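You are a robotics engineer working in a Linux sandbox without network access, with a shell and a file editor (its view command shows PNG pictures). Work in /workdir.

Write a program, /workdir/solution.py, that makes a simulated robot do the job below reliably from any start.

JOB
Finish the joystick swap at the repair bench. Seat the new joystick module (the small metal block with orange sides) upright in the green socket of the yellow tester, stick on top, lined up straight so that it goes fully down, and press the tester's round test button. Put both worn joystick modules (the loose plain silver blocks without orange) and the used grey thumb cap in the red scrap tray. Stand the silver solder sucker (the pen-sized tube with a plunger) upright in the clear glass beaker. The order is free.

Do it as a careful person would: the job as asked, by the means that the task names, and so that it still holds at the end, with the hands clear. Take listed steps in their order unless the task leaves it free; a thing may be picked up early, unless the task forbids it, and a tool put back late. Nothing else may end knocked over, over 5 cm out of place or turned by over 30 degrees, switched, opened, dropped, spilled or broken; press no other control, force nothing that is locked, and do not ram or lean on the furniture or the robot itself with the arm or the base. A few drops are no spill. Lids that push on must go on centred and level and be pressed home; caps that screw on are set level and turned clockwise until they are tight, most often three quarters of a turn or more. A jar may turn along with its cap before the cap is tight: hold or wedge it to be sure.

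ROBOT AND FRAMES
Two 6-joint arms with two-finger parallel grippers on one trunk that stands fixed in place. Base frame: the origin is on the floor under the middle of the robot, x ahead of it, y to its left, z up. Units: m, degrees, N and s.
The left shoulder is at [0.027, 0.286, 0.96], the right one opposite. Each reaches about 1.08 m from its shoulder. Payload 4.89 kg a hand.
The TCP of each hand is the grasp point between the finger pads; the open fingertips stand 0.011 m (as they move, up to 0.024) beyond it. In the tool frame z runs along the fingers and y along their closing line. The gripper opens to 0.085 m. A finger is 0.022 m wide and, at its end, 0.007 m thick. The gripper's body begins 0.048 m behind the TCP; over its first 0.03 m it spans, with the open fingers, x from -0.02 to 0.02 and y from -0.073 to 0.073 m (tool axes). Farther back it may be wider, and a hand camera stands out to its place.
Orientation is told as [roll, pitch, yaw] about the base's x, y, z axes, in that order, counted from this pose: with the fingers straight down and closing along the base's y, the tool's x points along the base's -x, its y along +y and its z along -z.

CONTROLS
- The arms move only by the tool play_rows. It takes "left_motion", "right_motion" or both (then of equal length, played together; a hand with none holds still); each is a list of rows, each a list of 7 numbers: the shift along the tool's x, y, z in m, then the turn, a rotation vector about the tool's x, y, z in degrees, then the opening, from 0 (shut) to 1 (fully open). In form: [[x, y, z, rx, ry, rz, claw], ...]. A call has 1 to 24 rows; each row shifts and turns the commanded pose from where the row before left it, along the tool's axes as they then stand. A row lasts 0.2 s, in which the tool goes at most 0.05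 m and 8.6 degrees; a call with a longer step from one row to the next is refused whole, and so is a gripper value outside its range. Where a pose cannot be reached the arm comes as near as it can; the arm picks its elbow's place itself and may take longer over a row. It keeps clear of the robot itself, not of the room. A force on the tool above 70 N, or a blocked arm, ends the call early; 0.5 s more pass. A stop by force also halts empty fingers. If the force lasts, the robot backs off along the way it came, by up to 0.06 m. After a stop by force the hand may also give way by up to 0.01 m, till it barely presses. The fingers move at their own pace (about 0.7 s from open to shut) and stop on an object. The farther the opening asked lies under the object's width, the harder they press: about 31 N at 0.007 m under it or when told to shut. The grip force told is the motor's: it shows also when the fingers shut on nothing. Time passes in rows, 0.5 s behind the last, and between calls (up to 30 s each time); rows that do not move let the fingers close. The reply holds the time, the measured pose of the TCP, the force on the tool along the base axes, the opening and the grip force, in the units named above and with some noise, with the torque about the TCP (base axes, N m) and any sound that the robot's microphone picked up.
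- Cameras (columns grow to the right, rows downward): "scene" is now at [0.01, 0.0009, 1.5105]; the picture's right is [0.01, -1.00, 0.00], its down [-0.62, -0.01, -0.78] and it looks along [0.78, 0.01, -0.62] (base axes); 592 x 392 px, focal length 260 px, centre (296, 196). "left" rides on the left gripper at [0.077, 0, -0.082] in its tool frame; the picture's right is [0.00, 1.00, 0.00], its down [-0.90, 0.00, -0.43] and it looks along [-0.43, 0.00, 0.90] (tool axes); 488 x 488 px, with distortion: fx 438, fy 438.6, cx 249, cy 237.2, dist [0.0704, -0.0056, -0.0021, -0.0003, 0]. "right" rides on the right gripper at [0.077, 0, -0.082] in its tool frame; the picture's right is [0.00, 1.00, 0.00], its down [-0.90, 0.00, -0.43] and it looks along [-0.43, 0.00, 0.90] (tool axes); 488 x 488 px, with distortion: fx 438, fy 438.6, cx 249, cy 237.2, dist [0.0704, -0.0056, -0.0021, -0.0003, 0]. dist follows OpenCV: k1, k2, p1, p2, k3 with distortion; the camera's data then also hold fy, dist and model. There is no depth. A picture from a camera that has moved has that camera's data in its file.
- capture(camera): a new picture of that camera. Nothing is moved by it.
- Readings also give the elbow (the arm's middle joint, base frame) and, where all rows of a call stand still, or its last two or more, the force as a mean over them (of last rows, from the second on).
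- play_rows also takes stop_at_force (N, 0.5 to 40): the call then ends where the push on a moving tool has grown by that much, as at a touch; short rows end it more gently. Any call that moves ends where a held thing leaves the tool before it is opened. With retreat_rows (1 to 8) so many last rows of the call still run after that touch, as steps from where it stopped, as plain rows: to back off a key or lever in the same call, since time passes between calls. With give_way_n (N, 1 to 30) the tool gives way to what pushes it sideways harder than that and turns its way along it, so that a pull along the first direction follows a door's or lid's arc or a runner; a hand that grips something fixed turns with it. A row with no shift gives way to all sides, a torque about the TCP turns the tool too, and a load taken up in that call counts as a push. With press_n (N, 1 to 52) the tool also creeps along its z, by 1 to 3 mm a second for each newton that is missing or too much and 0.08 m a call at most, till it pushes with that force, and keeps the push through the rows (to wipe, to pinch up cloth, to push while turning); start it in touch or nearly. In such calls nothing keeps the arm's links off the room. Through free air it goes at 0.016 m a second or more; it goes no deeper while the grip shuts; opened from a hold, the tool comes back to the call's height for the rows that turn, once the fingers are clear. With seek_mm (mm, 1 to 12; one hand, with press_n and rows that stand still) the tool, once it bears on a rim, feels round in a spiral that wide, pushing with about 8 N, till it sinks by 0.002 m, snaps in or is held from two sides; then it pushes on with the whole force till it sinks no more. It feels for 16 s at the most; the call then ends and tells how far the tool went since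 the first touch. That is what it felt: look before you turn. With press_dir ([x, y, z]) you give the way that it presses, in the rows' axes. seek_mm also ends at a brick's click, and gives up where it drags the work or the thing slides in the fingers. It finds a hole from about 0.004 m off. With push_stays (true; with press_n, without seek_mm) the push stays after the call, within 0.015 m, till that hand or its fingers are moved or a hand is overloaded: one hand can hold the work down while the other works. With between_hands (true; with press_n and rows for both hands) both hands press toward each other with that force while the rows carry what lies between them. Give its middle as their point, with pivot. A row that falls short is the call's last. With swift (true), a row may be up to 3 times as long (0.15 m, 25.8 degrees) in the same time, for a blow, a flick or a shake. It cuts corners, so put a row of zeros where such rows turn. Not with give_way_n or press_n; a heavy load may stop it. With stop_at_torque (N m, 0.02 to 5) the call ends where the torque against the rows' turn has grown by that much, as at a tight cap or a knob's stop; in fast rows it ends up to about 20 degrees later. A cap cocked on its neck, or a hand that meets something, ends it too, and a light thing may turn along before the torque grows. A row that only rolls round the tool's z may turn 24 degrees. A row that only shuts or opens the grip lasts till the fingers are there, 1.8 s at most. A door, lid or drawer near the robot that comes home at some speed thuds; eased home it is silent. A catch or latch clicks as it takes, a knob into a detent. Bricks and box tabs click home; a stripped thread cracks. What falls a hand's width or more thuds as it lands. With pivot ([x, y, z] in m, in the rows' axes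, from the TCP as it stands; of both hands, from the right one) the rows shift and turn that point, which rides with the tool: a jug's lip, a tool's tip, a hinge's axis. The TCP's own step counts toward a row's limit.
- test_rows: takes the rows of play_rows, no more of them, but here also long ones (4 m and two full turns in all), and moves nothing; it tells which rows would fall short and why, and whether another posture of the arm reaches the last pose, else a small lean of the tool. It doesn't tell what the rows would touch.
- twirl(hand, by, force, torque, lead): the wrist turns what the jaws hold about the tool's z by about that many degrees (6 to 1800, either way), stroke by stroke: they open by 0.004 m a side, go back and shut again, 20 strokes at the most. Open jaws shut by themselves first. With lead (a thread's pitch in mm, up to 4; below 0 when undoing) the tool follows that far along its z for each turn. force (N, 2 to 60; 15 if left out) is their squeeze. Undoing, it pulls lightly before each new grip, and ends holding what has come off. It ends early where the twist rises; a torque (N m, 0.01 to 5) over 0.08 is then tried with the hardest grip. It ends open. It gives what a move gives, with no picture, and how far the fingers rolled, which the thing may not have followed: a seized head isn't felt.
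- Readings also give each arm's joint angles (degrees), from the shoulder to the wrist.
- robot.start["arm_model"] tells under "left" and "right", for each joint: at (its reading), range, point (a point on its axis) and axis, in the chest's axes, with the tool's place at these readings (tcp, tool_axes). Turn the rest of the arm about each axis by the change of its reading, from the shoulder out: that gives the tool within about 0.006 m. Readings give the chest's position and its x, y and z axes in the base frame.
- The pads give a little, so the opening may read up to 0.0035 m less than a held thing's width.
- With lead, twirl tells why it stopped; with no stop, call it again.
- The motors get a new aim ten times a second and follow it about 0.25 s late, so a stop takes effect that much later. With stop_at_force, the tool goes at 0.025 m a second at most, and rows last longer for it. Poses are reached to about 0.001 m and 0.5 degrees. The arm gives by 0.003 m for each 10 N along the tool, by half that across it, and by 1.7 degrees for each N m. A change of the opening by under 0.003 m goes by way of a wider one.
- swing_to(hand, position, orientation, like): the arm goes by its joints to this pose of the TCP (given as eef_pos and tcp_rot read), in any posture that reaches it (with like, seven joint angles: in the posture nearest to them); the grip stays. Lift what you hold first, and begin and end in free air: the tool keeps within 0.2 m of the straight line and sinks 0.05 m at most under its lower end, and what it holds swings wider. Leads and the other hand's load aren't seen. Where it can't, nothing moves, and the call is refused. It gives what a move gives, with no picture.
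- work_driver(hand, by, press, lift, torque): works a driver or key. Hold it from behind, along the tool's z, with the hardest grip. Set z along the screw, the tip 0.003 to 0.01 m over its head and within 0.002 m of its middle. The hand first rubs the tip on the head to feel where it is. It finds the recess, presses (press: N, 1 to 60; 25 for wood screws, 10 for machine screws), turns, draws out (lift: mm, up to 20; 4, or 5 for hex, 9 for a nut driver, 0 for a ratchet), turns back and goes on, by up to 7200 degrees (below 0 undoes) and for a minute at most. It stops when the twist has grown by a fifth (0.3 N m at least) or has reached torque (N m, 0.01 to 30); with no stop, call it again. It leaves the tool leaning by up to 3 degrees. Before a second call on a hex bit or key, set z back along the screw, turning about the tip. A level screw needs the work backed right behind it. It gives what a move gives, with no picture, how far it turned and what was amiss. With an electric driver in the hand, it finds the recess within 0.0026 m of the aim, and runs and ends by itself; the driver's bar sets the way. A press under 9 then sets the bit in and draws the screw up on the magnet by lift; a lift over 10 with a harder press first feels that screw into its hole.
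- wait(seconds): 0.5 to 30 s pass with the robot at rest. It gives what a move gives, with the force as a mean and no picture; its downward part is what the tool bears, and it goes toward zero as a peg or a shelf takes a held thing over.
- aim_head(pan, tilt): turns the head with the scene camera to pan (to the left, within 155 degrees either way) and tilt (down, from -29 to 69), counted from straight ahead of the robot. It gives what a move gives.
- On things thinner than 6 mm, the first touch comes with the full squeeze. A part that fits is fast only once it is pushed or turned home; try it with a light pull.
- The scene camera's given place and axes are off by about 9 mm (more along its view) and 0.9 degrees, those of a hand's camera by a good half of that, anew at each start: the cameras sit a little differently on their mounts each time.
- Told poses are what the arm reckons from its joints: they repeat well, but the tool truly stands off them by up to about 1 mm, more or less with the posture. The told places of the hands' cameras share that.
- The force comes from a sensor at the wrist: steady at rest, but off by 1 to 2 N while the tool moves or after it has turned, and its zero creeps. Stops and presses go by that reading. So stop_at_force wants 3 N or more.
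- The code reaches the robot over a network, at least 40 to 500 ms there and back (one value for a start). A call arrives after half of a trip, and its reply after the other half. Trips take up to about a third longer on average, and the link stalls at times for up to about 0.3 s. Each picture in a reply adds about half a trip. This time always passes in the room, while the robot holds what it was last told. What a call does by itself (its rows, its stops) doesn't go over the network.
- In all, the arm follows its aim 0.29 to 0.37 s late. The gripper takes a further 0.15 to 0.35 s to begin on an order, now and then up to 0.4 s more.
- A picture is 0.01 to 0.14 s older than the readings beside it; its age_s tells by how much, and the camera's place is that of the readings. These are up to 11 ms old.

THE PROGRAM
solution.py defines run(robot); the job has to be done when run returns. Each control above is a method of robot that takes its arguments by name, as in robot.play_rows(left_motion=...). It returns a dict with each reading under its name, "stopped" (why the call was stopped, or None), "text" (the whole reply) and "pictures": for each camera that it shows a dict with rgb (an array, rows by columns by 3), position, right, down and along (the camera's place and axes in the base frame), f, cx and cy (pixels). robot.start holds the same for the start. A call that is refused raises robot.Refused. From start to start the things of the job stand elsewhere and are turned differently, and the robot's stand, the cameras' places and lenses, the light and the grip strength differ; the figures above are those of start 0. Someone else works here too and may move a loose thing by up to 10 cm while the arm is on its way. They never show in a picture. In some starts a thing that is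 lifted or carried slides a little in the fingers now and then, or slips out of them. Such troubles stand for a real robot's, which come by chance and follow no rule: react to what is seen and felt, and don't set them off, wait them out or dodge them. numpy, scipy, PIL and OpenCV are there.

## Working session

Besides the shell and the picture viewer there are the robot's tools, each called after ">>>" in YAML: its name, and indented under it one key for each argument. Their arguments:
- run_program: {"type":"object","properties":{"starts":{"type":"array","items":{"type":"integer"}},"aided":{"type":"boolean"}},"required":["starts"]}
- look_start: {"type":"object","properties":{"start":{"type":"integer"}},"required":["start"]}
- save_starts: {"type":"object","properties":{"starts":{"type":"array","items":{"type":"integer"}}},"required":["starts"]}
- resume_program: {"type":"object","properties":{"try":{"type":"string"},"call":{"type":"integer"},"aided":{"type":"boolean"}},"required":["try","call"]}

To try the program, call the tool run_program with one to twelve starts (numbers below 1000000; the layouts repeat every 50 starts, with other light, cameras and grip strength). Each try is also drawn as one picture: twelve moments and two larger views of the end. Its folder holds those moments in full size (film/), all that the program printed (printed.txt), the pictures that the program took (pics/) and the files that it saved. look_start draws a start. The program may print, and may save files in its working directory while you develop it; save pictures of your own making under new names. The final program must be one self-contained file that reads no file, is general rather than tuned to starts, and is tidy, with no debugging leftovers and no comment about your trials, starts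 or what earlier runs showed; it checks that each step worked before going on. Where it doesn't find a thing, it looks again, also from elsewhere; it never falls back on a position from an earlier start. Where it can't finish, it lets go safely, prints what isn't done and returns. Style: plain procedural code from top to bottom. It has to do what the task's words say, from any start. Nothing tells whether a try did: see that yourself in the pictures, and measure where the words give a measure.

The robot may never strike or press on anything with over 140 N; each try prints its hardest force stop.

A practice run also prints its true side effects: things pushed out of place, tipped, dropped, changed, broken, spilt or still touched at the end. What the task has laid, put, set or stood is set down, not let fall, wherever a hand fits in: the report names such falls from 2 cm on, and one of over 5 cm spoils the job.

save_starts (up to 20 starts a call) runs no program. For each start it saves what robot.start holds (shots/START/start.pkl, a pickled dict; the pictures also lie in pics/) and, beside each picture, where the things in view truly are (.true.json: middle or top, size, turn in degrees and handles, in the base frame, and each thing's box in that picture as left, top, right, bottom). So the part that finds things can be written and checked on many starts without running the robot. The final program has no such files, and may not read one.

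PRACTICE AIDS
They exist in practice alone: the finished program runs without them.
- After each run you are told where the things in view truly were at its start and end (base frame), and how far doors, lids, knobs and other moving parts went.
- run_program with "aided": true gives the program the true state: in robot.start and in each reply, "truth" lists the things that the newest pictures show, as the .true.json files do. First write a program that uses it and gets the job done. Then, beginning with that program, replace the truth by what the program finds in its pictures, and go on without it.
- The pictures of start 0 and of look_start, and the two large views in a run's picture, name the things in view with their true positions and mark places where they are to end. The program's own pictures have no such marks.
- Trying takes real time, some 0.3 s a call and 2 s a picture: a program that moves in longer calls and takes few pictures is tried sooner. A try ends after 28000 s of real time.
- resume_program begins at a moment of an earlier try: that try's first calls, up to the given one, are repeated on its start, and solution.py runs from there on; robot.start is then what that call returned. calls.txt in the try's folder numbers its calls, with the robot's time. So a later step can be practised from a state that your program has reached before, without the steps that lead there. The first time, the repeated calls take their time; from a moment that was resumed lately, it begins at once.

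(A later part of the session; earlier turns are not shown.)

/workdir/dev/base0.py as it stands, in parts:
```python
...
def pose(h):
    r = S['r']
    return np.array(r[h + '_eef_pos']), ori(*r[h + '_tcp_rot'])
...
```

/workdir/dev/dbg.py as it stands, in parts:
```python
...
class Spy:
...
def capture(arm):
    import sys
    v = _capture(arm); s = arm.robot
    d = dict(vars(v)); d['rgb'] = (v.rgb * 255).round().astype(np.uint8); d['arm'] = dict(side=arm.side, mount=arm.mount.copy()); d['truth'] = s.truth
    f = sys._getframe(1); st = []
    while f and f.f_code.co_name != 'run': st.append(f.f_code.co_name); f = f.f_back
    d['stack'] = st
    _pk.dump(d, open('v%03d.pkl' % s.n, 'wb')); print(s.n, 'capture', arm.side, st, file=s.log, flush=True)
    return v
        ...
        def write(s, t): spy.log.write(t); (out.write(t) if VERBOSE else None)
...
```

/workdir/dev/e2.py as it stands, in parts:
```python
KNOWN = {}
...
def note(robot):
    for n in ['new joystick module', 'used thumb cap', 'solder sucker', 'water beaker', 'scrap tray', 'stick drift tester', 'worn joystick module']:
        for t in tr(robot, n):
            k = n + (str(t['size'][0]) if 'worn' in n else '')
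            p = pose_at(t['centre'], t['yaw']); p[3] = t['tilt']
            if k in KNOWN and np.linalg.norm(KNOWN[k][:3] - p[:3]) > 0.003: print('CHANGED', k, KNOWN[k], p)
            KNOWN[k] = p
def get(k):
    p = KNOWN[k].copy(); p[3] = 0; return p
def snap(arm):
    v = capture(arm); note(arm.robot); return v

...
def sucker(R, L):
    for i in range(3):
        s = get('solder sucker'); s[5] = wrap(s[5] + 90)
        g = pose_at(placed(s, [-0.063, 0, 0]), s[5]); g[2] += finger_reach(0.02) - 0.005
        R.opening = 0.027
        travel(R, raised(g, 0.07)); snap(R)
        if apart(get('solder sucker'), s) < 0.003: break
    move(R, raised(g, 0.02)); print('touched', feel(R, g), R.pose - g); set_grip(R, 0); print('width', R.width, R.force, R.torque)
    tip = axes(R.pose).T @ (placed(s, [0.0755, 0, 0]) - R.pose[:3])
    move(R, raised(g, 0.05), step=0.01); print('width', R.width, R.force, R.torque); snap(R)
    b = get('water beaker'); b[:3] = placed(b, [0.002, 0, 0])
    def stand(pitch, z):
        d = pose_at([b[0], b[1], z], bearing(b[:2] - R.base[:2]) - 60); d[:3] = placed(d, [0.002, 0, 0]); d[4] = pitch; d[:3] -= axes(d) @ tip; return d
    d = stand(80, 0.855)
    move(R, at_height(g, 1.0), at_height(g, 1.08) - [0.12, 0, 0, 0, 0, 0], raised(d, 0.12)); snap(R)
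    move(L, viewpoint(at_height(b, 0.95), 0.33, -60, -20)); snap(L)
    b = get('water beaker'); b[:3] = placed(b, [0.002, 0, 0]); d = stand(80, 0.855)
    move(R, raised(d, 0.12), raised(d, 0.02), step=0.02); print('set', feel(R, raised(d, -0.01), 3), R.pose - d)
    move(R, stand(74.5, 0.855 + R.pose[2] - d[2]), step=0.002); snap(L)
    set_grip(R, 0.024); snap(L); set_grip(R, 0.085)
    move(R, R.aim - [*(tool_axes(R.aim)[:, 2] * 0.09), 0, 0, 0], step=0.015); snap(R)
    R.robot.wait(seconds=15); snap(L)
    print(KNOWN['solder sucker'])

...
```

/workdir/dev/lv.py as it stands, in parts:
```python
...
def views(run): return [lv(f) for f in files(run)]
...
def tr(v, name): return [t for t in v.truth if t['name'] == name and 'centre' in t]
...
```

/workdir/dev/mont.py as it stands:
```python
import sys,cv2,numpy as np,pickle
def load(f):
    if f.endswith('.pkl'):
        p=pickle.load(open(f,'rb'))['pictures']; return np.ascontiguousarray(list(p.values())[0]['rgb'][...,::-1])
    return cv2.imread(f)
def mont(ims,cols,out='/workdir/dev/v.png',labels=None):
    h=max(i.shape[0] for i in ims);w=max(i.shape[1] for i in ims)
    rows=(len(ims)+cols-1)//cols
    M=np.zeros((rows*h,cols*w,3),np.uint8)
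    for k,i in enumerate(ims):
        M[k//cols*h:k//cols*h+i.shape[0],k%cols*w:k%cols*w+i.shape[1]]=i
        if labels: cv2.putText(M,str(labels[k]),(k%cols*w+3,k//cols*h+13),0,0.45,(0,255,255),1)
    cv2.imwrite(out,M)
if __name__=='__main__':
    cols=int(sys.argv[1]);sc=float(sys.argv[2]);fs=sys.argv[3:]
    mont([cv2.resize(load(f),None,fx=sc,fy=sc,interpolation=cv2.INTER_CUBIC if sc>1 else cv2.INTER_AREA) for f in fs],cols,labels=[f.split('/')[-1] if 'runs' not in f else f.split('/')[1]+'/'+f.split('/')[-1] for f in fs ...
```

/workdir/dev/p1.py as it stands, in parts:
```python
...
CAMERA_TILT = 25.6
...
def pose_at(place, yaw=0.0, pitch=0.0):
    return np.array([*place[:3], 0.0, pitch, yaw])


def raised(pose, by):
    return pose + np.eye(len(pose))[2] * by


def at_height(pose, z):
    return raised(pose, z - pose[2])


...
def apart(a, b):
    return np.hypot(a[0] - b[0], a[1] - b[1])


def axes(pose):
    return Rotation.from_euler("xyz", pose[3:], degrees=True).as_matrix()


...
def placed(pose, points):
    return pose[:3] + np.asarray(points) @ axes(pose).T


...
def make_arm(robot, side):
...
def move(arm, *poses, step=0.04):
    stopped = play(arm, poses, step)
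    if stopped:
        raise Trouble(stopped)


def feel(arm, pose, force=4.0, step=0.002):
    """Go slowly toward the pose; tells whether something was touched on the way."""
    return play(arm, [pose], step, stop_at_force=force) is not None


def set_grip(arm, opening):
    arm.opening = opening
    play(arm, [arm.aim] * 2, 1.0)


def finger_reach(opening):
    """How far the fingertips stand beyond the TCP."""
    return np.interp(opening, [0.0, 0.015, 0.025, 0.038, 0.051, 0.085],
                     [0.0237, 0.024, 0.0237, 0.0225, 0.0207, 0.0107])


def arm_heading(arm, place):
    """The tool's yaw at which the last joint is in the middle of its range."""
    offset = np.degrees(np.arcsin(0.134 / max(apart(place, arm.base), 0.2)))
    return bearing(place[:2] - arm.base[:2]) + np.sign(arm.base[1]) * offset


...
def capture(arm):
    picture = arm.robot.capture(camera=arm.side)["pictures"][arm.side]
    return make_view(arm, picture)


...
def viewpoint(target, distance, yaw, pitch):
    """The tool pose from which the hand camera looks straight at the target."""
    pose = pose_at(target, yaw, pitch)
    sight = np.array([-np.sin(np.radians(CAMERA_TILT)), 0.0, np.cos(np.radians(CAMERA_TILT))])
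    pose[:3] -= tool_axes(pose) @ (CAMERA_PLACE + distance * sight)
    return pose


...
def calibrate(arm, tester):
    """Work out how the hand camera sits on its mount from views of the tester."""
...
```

View /workdir/start0/pics/000_scene.png

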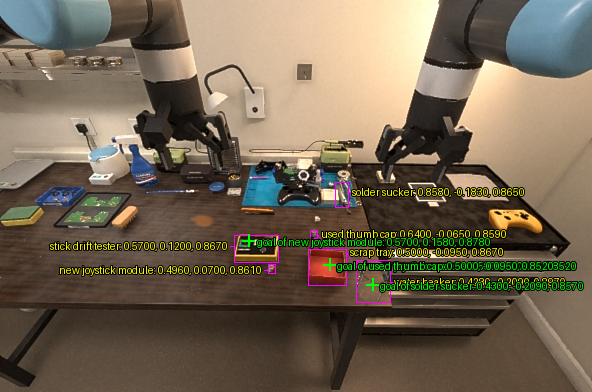

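View /workdir/dev/v.png

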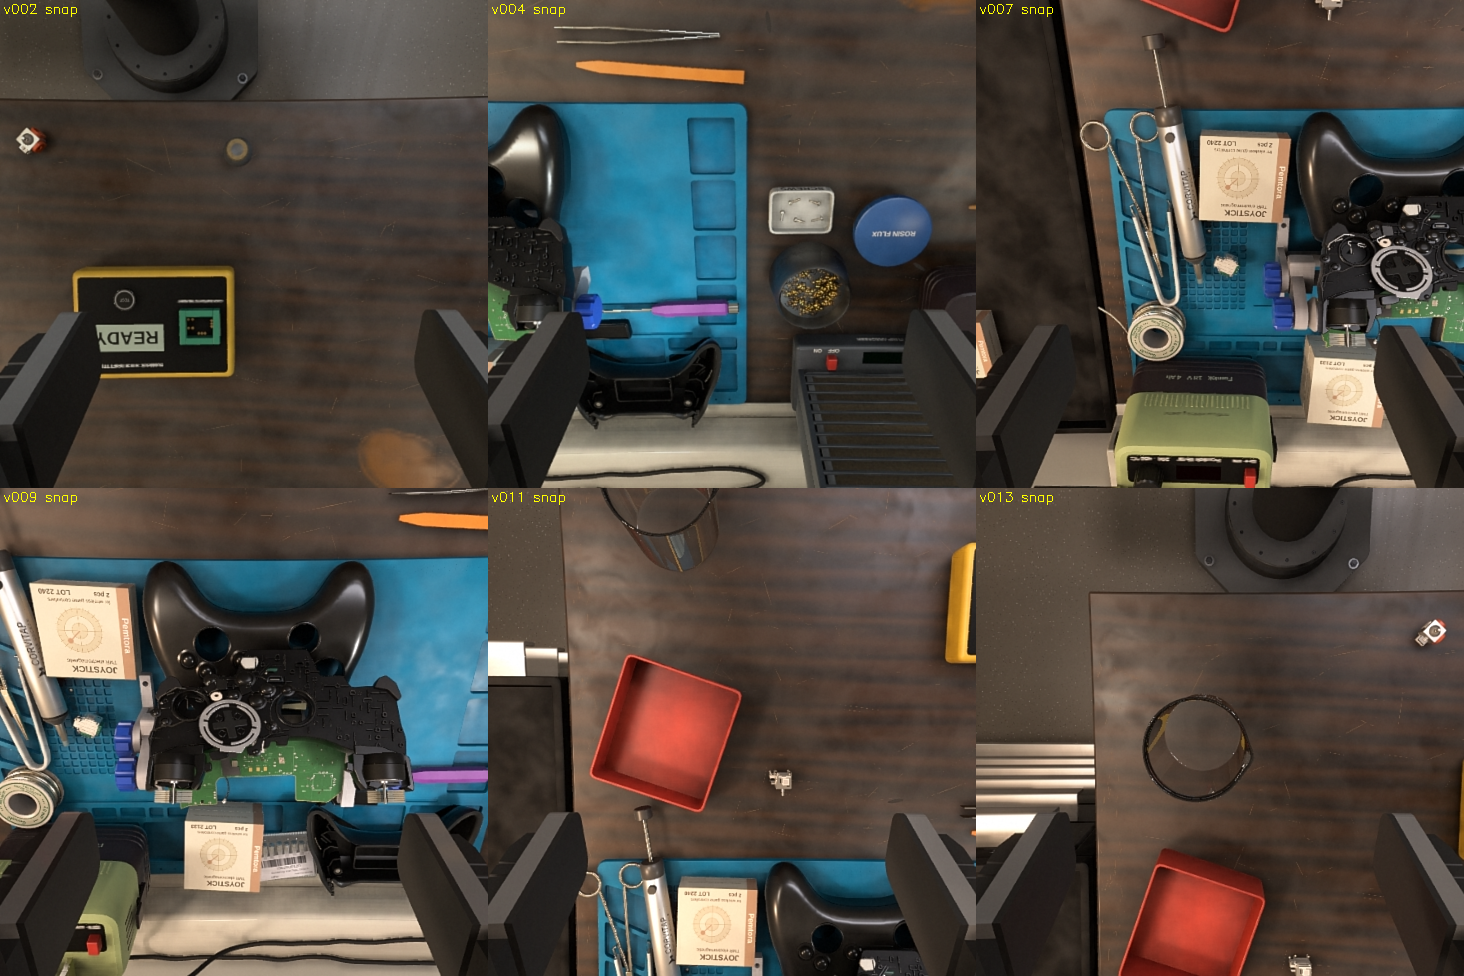

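```bash
cd /workdir/dev && python3 lv.py 10.2 4 0.8 28 33 46 53 60 74 89 96 98 109 87 44; grep -h -E "INSERT|^button|set down|^set " ../runs/010_start*/log.txt | cut -c1-150; python3 - <<'E'
import json
for t in json.load(open('/workdir/shots/1/pics/000_scene.true.json')) if 1 else []:
    if isinstance(t,dict) and 'centre' in t and t['centre'][2]+t['size'][2]/2>0.93: print(t['name'],t['centre'],t['size'])
E
```

```text
INSERT left [-0.7781  0.3535 11.1   ] z -0.1052594698478515
button [ 0.0006  0.0006 -0.0028  0.     -0.5    -0.1   ] [-1.4 -0.7  6.2]
set down True -0.00013999999999991797 0.0168
set down True 0.0011600000000000499 0.0185
set down True -0.00013999999999991797 0.014
set True [-0.0004 -0.0003  0.0002  1.5    -0.3     1.4706]
INSERT left [-0.087 -0.245 11.1  ] z 0.10885763646939495
button [ 0.0005  0.0007 -0.0012  0.     -0.1    -0.3   ] [ 0.3 -0.5  2.3]
set down True -0.00023999999999990695 0.016
set down True -0.00043999999999999595 0.0184
set down True -0.0016399999999999748 0.014
set True [-0.0002  0.0003 -0.0007  0.2    -0.4     0.116 ]
INSERT left [-0.1002  0.4592 11.3   ] z 0.006456388629172416
button [ 0.0004 -0.0003 -0.0021  0.     -0.3     0.2   ] [-1.3 -0.8  6.6]
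set down True -0.00033999999999989594 0.0164
set down True 0.0007600000000000939 0.0185
set down True 6.0000000000060005e-05 0.014
set True [ 0.0002 -0.0008 -0.001  -0.2    -0.1    -0.2914]
INSERT left [-0.3746  0.6444 11.7   ] z -0.5743137809590682
button [ 0.     -0.0001 -0.0017  0.     -0.5     0.    ] [-0.7 -1.2  7.1]
set down True -0.00033999999999989594 0.0164
set down True 0.00036000000000002697 0.0183
set down True -0.0028399999999999537 0.014
```

View /workdir/dev/v.png

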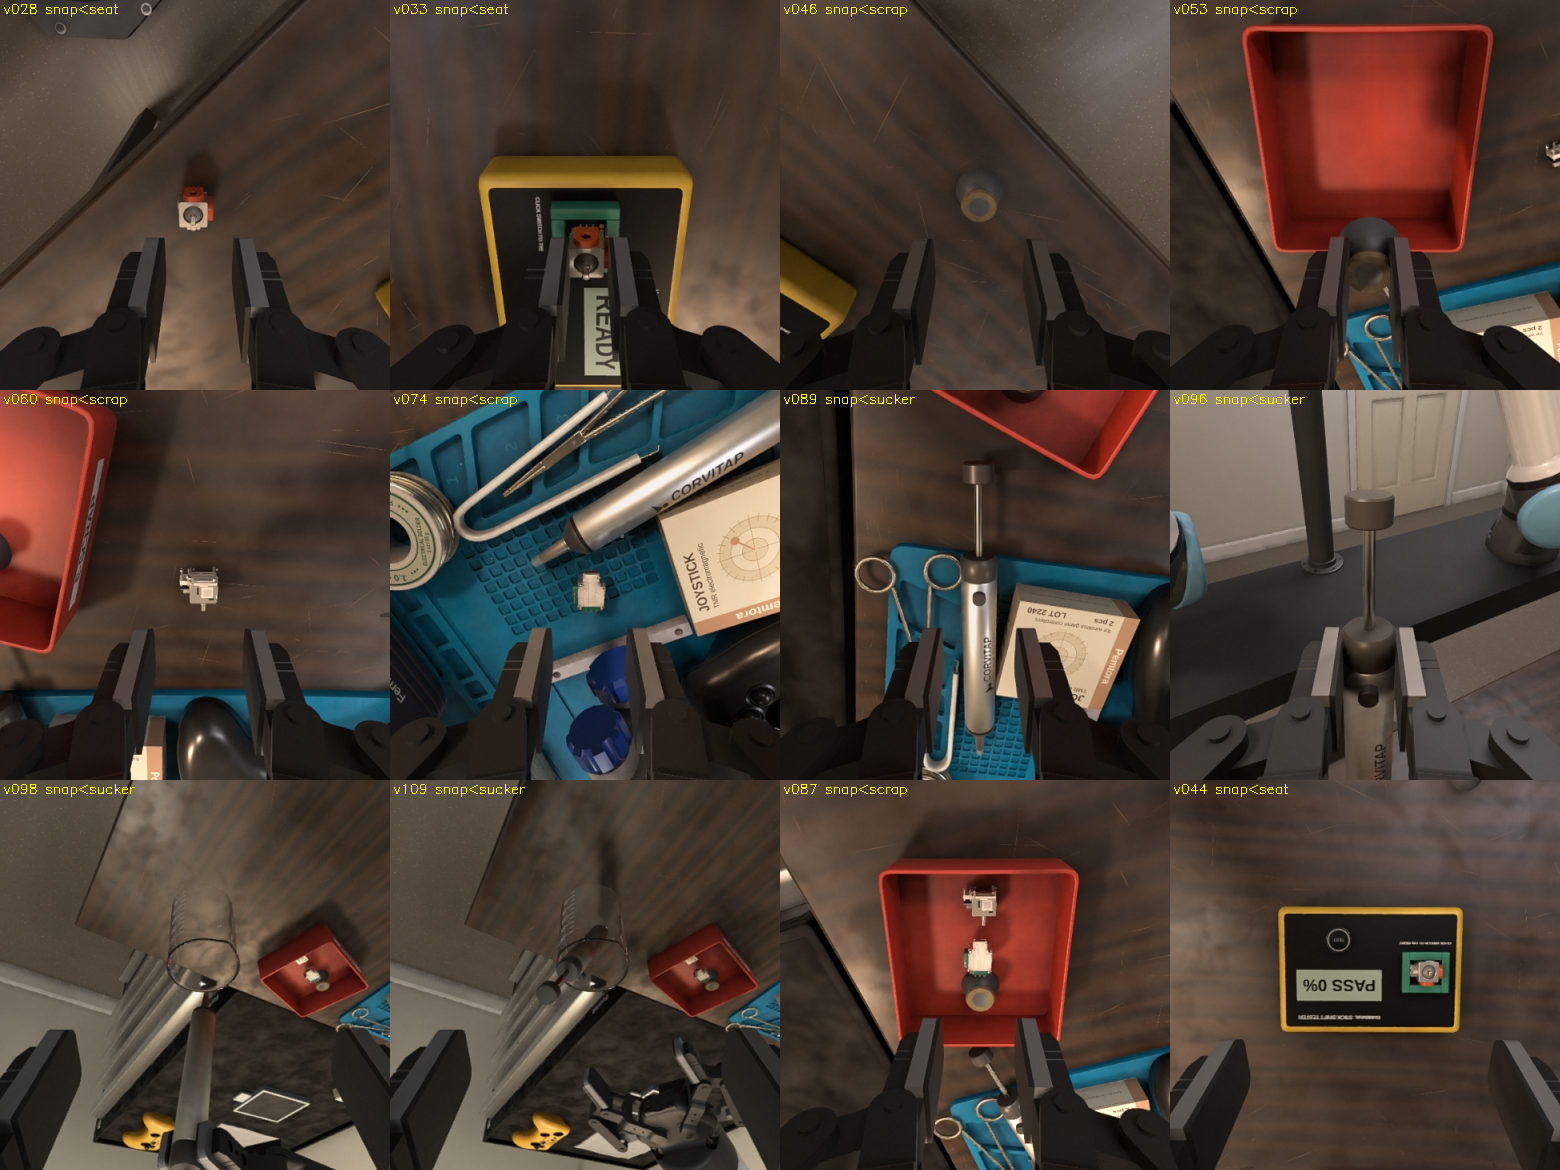

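```bash
cd /workdir/dev && python3 - <<'E'
import json
d=json.load(open('/workdir/shots/1/pics/000_scene.true.json'))
print(type(d), list(d)[:5] if isinstance(d,dict) else d[0])
T=d if isinstance(d,list) else d[[k for k in d if isinstance(d[k],list)][0]]
for t in T:
    c=t.get('centre') or t.get('top')
    print(t['name'],c,t.get('size'),end=' | ')
E
```

```text
<class 'dict'> ['time_s', 'things']
new joystick module [0.607, 0.051, 0.861] [0.021, 0.016, 0.022] | tester socket [0.52, 0.158, 0.878] [0.022, 0.017] | drift tester test button [0.498, 0.098, 0.88] None | worn joystick module [0.862, -0.149, 0.866] [0.021, 0.014, 0.022] | scrap tray [0.571, -0.144, 0.852] [0.098, 0.09] | worn joystick module [0.668, -0.082, 0.857] [0.019, 0.014, 0.022] | used thumb cap [0.444, 0.168, 0.859] [0.025, 0.024, 0.019] | solder sucker [0.808, -0.183, 0.865] [0.02, 0.151, 0.02] | water beaker [0.396, -0.017, 0.897] [0.075, 0.071, 0.095] | scrap tray [0.571, -0.144, 0.867] [0.104, 0.096, 0.034] | stick drift tester [0.52, 0.12, 0.867] [0.13, 0.09, 0.035] | solder sucker plunger [0.698, -0.199, 0.865] None | solder sucker release button [0.753, -0.191, 0.876] None | joystick carton [0.786, -0.137, 0.866] [0.066, 0.067, 0.021] | tweezers [0.691, 0.132, 0.853] [0.112, 0.006, 0.007] | ring forceps [0.811, -0.212, 0.857] [0.025, 0.143, 0.004] | 
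```

```bash
cd /workdir/dev && python3 - <<'E'
from lv import *
for r in ['10.2','10.3','10.19']:
  for v in views(r)[-4:]:
    s=tr(v,'solder sucker'); b=tr(v,'water beaker'); p=[t for t in v.truth if 'plunger' in t['name']]
    print(v.tag,[(t['centre'],t['tilt'],t['yaw']) for t in s+b],[ (t.get('centre') or t.get('top')) for t in p])
E
grep -E "^(99|10[0-9]) " ../runs/010_start2/log.txt | cut -c1-190; python3 lv.py 10.2 3 1 102 104 109
```

```text
010_start2/v102 [([0.441, -0.162, 0.928], 74, -118.0), ([0.455, -0.167, 0.897], 0, -99.0)] [[0.414, -0.147, 1.035]]
010_start2/v104 [([0.449, -0.165, 0.921], 62, -115.0), ([0.455, -0.167, 0.897], 0, -99.0)] [[0.403, -0.138, 1.02]]
010_start2/v107 [([0.449, -0.165, 0.921], 62, -115.0), ([0.455, -0.167, 0.897], 0, -99.0)] [[0.403, -0.138, 1.02]]
010_start2/v109 [([0.449, -0.165, 0.921], 62, -115.0), ([0.455, -0.167, 0.897], 0, -99.0)] [[0.403, -0.138, 1.02]]
010_start3/v102 [([0.336, -0.1, 0.928], 75, -103.0), ([0.352, -0.104, 0.898], 1, 32.0)] [[0.307, -0.093, 1.036]]
010_start3/v104 [([0.347, -0.102, 0.922], 62, -103.0), ([0.353, -0.104, 0.897], 0, 32.0)] [[0.296, -0.09, 1.02]]
010_start3/v107 [([0.347, -0.102, 0.922], 62, -103.0), ([0.353, -0.104, 0.897], 0, 32.0)] [[0.296, -0.09, 1.02]]
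010_start3/v109 [([0.347, -0.102, 0.922], 62, -103.0), ([0.353, -0.104, 0.897], 0, 32.0)] [[0.296, -0.09, 1.02]]
010_start19/v102 [([0.455, -0.242, 0.928], 74, -128.0), ([0.469, -0.251, 0.898], 1, -102.0)] [[0.431, -0.225, 1.035]]
010_start19/v104 [([0.464, -0.247, 0.921], 61, -123.0), ([0.469, -0.251, 0.897], 0, -102.0)] [[0.422, -0.214, 1.019]]
010_start19/v107 [([0.464, -0.247, 0.921], 61, -123.0), ([0.469, -0.251, 0.897], 0, -102.0)] [[0.422, -0.214, 1.019]]
010_start19/v109 [([0.464, -0.247, 0.921], 61, -123.0), ([0.469, -0.251, 0.897], 0, -102.0)] [[0.422, -0.214, 1.019]]
99 play_rows 180.9 right 6 {} [0.4516, -0.1674, 1.0129] [0.2, 79.7, -27.4] F [4.2, 0.9, -0.8] [0.06, 0.21, 0.34] w 0.02 36.9 q [0.8, 32.5, 0.0, 82.3, 36.5, 62.1, 5.5] None []
100 play_rows 184.2 right 15 {'stop_at_force': 3} [0.4519, -0.1673, 0.9936] [0.2, 79.6, -27.4] F [0.0, -0.2, 1.8] [-0.04, -0.08, -0.02] w 0.02 36.6 q [0.8, 33.7, 0.0, 83.5, 38.8, 62.1, 5.5] 
101 play_rows 186.6 right 7 {} [0.4403, -0.1613, 0.9932] [0.0, 74.3, -27.6] F [-0.1, -0.5, -0.5] [0.02, -0.02, -0.07] w 0.02 36.6 q [1.6, 29.6, 0.0, 87.1, 44.5, 62.0, 8.6] None []
102 capture left ['snap', 'sucker']
103 play_rows 188.9 right 2 {} [0.4402, -0.1614, 0.9933] [0.0, 74.3, -27.6] F [-0.2, -0.5, 0.1] [0.0, -0.03, -0.08] w 0.0236 0.1 q [1.6, 29.6, 0.0, 87.1, 44.5, 62.0, 8.6] None []
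104 capture left ['snap', 'sucker']
105 play_rows 191.6 right 2 {} [0.4403, -0.1614, 0.9932] [0.0, 74.3, -27.6] F [-0.5, -0.2, 0.2] [-0.01, -0.05, -0.08] w 0.0848 0.1 q [1.6, 29.6, 0.0, 87.1, 44.5, 62.0, 8.6] None []
106 play_rows 194.1 right 7 {} [0.5175, -0.2015, 1.0181] [-0.1, 74.2, -27.7] F [-0.3, -0.4, 0.4] [-0.04, -0.04, -0.07] w 0.0848 0.0 q [-2.0, 37.1, 0.0, 70.6, 35.2, 65.5, 7.4] None []
107 capture right ['snap', 'sucker']
108 wait 210.5 right 0 {'seconds': 15} [0.5174, -0.2013, 1.018] [-0.1, 74.3, -27.7] F [0.5, -0.2, -0.3] [0.02, 0.06, 0.0] w 0.0848 0.0 q [-2.0, 37.1, 0.0, 70.6, 35.1, 65.5, 7.4] None []
109 capture left ['snap', 'sucker']
```

```bash
cd /workdir && cat > dev/e3.py <<'E'

def run(robot):
    robot.start.setdefault("arm_model", {"left": {"point": [[0.06, 0.42, 0]]}, "right": {"point": [[0.06, -0.42, 0]]}})
    L, R = make_arm(robot, 'left'), make_arm(robot, 'right'); R.opening = 0
    tip = np.array([0.1385, 0, -0.0188])
    def stand(pitch, z, off):
        d = pose_at([0.4547, -0.169, z], -27.4); d[:3] = placed(d, [-off, 0, 0]); d[4] = pitch; d[:3] -= axes(d) @ tip; return d
    def show(tag):
        r = robot.capture(camera='left'); print(tag, [(t['centre'], t['tilt']) for t in r['truth'] if t['name'] in ('solder sucker', 'water beaker') and 'centre' in t])
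    d = stand(82.5, 0.855, 0.010)
    move(R, raised(d, 0.012), step=0.01); feel(R, raised(d, -0.01), 3, 0.001); show('down')
    set_grip(R, 0.026); show('open'); robot.wait(seconds=3); show('3s'); robot.wait(seconds=30); show('30s')
E
cp solution.py dev/sol_aided.py; cat dev/p1.py dev/e3.py > solution.py
```

```text
(no output)
```

>>> resume_program:
  try: "010_start2"
  call: 99
  aided: true

```text
start 2: the program ran to its end; ended at 225 s after 9 calls; force stops 0; side effects: none; picture: runs/011_start2/film.png
truly, at the start (base frame, m): new joystick module middle [0.372, 0.021, 0.861], turned -43.0 degrees; tester socket top [0.52, 0.158, 0.878], turned -90.0 degrees; drift tester test button middle [0.498, 0.098, 0.88], slid to -0.0 (shut 0.0, open 0.002); worn joystick module middle [0.862, -0.149, 0.866], turned -114.0 degrees; scrap tray top [0.622, -0.177, 0.852], turned 161.0 degrees; worn joystick module middle [0.668, -0.082, 0.857], turned -90.0 degrees; used thumb cap middle [0.378, 0.189, 0.859], turned 152.0 degrees; solder sucker middle [0.808, -0.183, 0.865], turned -82.0 degrees; water beaker middle [0.455, -0.167, 0.897], turned -99.0 degrees; stick drift tester middle [0.52, 0.12, 0.867], turned -90.0 degrees; scrap tray middle [0.622, -0.177, 0.867], turned 161.0 degrees
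truly, at the end (base frame, m): tester socket top [0.52, 0.158, 0.878], turned -90.0 degrees; worn joystick module middle [0.622, -0.177, 0.863], turned 161.0 degrees; scrap tray top [0.622, -0.177, 0.852], turned 161.0 degrees; worn joystick module middle [0.597, -0.168, 0.859], turned -109.0 degrees; used thumb cap middle [0.648, -0.185, 0.861], turned 89.0 degrees; solder sucker middle [0.45, -0.163, 0.921], turned -117.0 degrees; water beaker middle [0.455, -0.167, 0.897], turned -99.0 degrees; solder sucker release button middle [0.437, -0.153, 0.976], slid to -0.0 (shut 0.0, open 0.002); solder sucker plunger middle [0.405, -0.134, 1.019], slid to -0.0 (shut 0.0, open 0.036); scrap tray middle [0.622, -0.177, 0.867], turned 161.0 degrees; stick drift tester middle [0.52, 0.12, 0.867], turned -90.0 degrees; joystick carton middle [0.786, -0.137, 0.866], turned -92.0 degrees; ring forceps middle [0.811, -0.212, 0.857], turned -90.0 degrees; forceps arm middle [0.799, -0.231, 0.857], turned to 0.0 degrees (shut 0.0, open 32.0); controller front shell middle [0.789, -0.012, 0.871], turned -90.0 degrees; tweezers middle [0.691, 0.132, 0.853], turned -90.0 degrees
truly, parts that move: drift tester test button slides from 0 (shut) to 2 (open) mm: -0 at the start, -0 to 1.3 on the way, -0 at the end; tweezers leg turns from 0 (shut) to 4 (open) degrees: -0 at the start, -0 to -0 on the way, -0 at the end; long jaw clamp screw turns from 0 (shut) to 720 (open) degrees: 1.3 at the start, 1.3 to 1.3 on the way, 1.3 at the end; short jaw clamp screw turns from 0 (shut) to 63 (open) degrees: 1.5 at the start, 1.5 to 1.5 on the way, 1.5 at the end; short holder jaw slides from 0 (shut) to 1 (open) mm: 0 at the start, 0 to 0 on the way, 0 at the end; solder sucker release button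 slides from 0 (shut) to 2 (open) mm: -0 at the start, -0 to -0 on the way, -0 at the end; tilt lock knob turns from 0 (shut) to 180 (open) degrees: 0 at the start, 0 to 0 on the way, 0 at the end; holder cradle turns from 0 (shut) to 40 (open) degrees: -0 at the start, -0 to -0 on the way, -0 at the end
down [([0.439, -0.16, 0.929], 83), ([0.455, -0.167, 0.897], 0)]
open [([0.45, -0.163, 0.921], 62), ([0.455, -0.167, 0.897], 0)]
3s [([0.45, -0.163, 0.921], 62), ([0.455, -0.167, 0.897], 0)]
30s [([0.45, -0.163, 0.921], 62), ([0.455, -0.167, 0.897], 0)]
```

```bash
cd /workdir && python3 - <<'E'
s=open('dev/e2.py').read()
i=s.index('def run(robot):')
s=s[:i]+'''
def park(arm):
    goal = pose_at([0.35, np.sign(arm.base[1]) * 0.52, 1.2])
    if apart(arm.aim, goal) > 0.02: move(arm, at_height(arm.aim, max(arm.aim[2], 1.02)), goal)
def take(arms, p):
    a, b = sorted(arms, key=lambda a: apart(a.base, p)); park(b); return a
def overhead(arm, p, h):
    turn = np.interp(apart(p, arm.base), [0.55, 0.85], [0, 150]) * -np.sign(arm.base[1])
    return viewpoint(at_height(p[:3], 0.85), h, arm_heading(arm, p) + turn, CAMERA_TILT)
def survey(arms):
    for t in [(0.42, 0.25), (0.64, 0.25), (0.86, 0.2), (0.42, -0.001), (0.42, -0.22), (0.64, -0.22), (0.64, -0.001), (0.86, -0.15)]:
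        t = np.array([*t, 0.85]); a = take(arms, t)
        move(a, viewpoint(t, 0.38, 0, 20 if t[0] < 0.7 else 0)); snap(a)
def closeups(arms):
    for k in sorted(KNOWN, key=lambda k: KNOWN[k][1]):
        p = get(k); a = take(arms, p)
        if 'tester' in k: continue
        if 'sucker' in k: p[:3] = placed(p, [0, -0.03, 0])
        g = overhead(a, p, 0.30)
        for o in [[0, 0, 0]] + ([] if 'tray' in k else [[0.04, 0, 0]] if 'beaker' in k else [[0.025, -0.04, 0], [0.025, 0.04, 0], [-0.035, 0, 0]]):
            move(a, g + [*(axes(pose_at(p, g[5])) @ o), 0, 0, 0]); a.label = k; snap(a); a.label = None
        print('closeup', k, a.pose - g)
def run(robot):
    L, R = arms = make_arm(robot, 'left'), make_arm(robot, 'right'); note(robot)
    survey(arms)
    tester = calibrate(R, at_height(get('stick drift tester'), 0.8783)); park(R)
    print(tester, calibrate(L, at_height(get('stick drift tester'), 0.8783)))
    closeups(arms); park(L)
    for f, a in [(seat, (R, tester)), (scrap, (R, 'used thumb cap', -1)), (scrap, (R, 'worn joystick module0.019', 1)), (scrap, (R, 'worn joystick module0.021', 0)), (sucker, (R, L))]:
        try: f(*a)
        except Trouble as e:
            print('TROUBLE', f.__name__, e, R.pose); snap(R); R.opening = 0.085; move(R, at_height(R.aim, 1.0)); move(R, overhead(R, R.pose, 0.38)); snap(R)
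'''
s=s.replace("finger_reach(0.02) - 0.005","finger_reach(0.02) - 0.0065")
s=s.replace("""    move(R, stand(74.5, 0.855 + R.pose[2] - d[2]), step=0.002); snap(L)
    set_grip(R, 0.024); snap(L); set_grip(R, 0.085)""","""    snap(L); set_grip(R, 0.024); set_grip(R, 0.085)""")
s=s.replace("R.robot.wait(seconds=15); snap(L)","snap(L); park(L); move(R, at_height(R.aim, 1.12), overhead(R, b, 0.38)); snap(R)")
open('dev/e4.py','w').write(s)
d=open('dev/dbg.py').read().replace("d['stack'] = st","d['stack'] = st; d['label'] = getattr(arm, 'label', None)")
open('dev/dbg.py','w').write(d)
E
cat dev/p1.py dev/e4.py dev/dbg.py > solution.py; python3 -c "import ast;ast.parse(open('solution.py').read())"; df -h /workdir | tail -1; du -sh runs
```

```text
/dev/vda        252G  1.8G   80G   3% /
286M	runs
```

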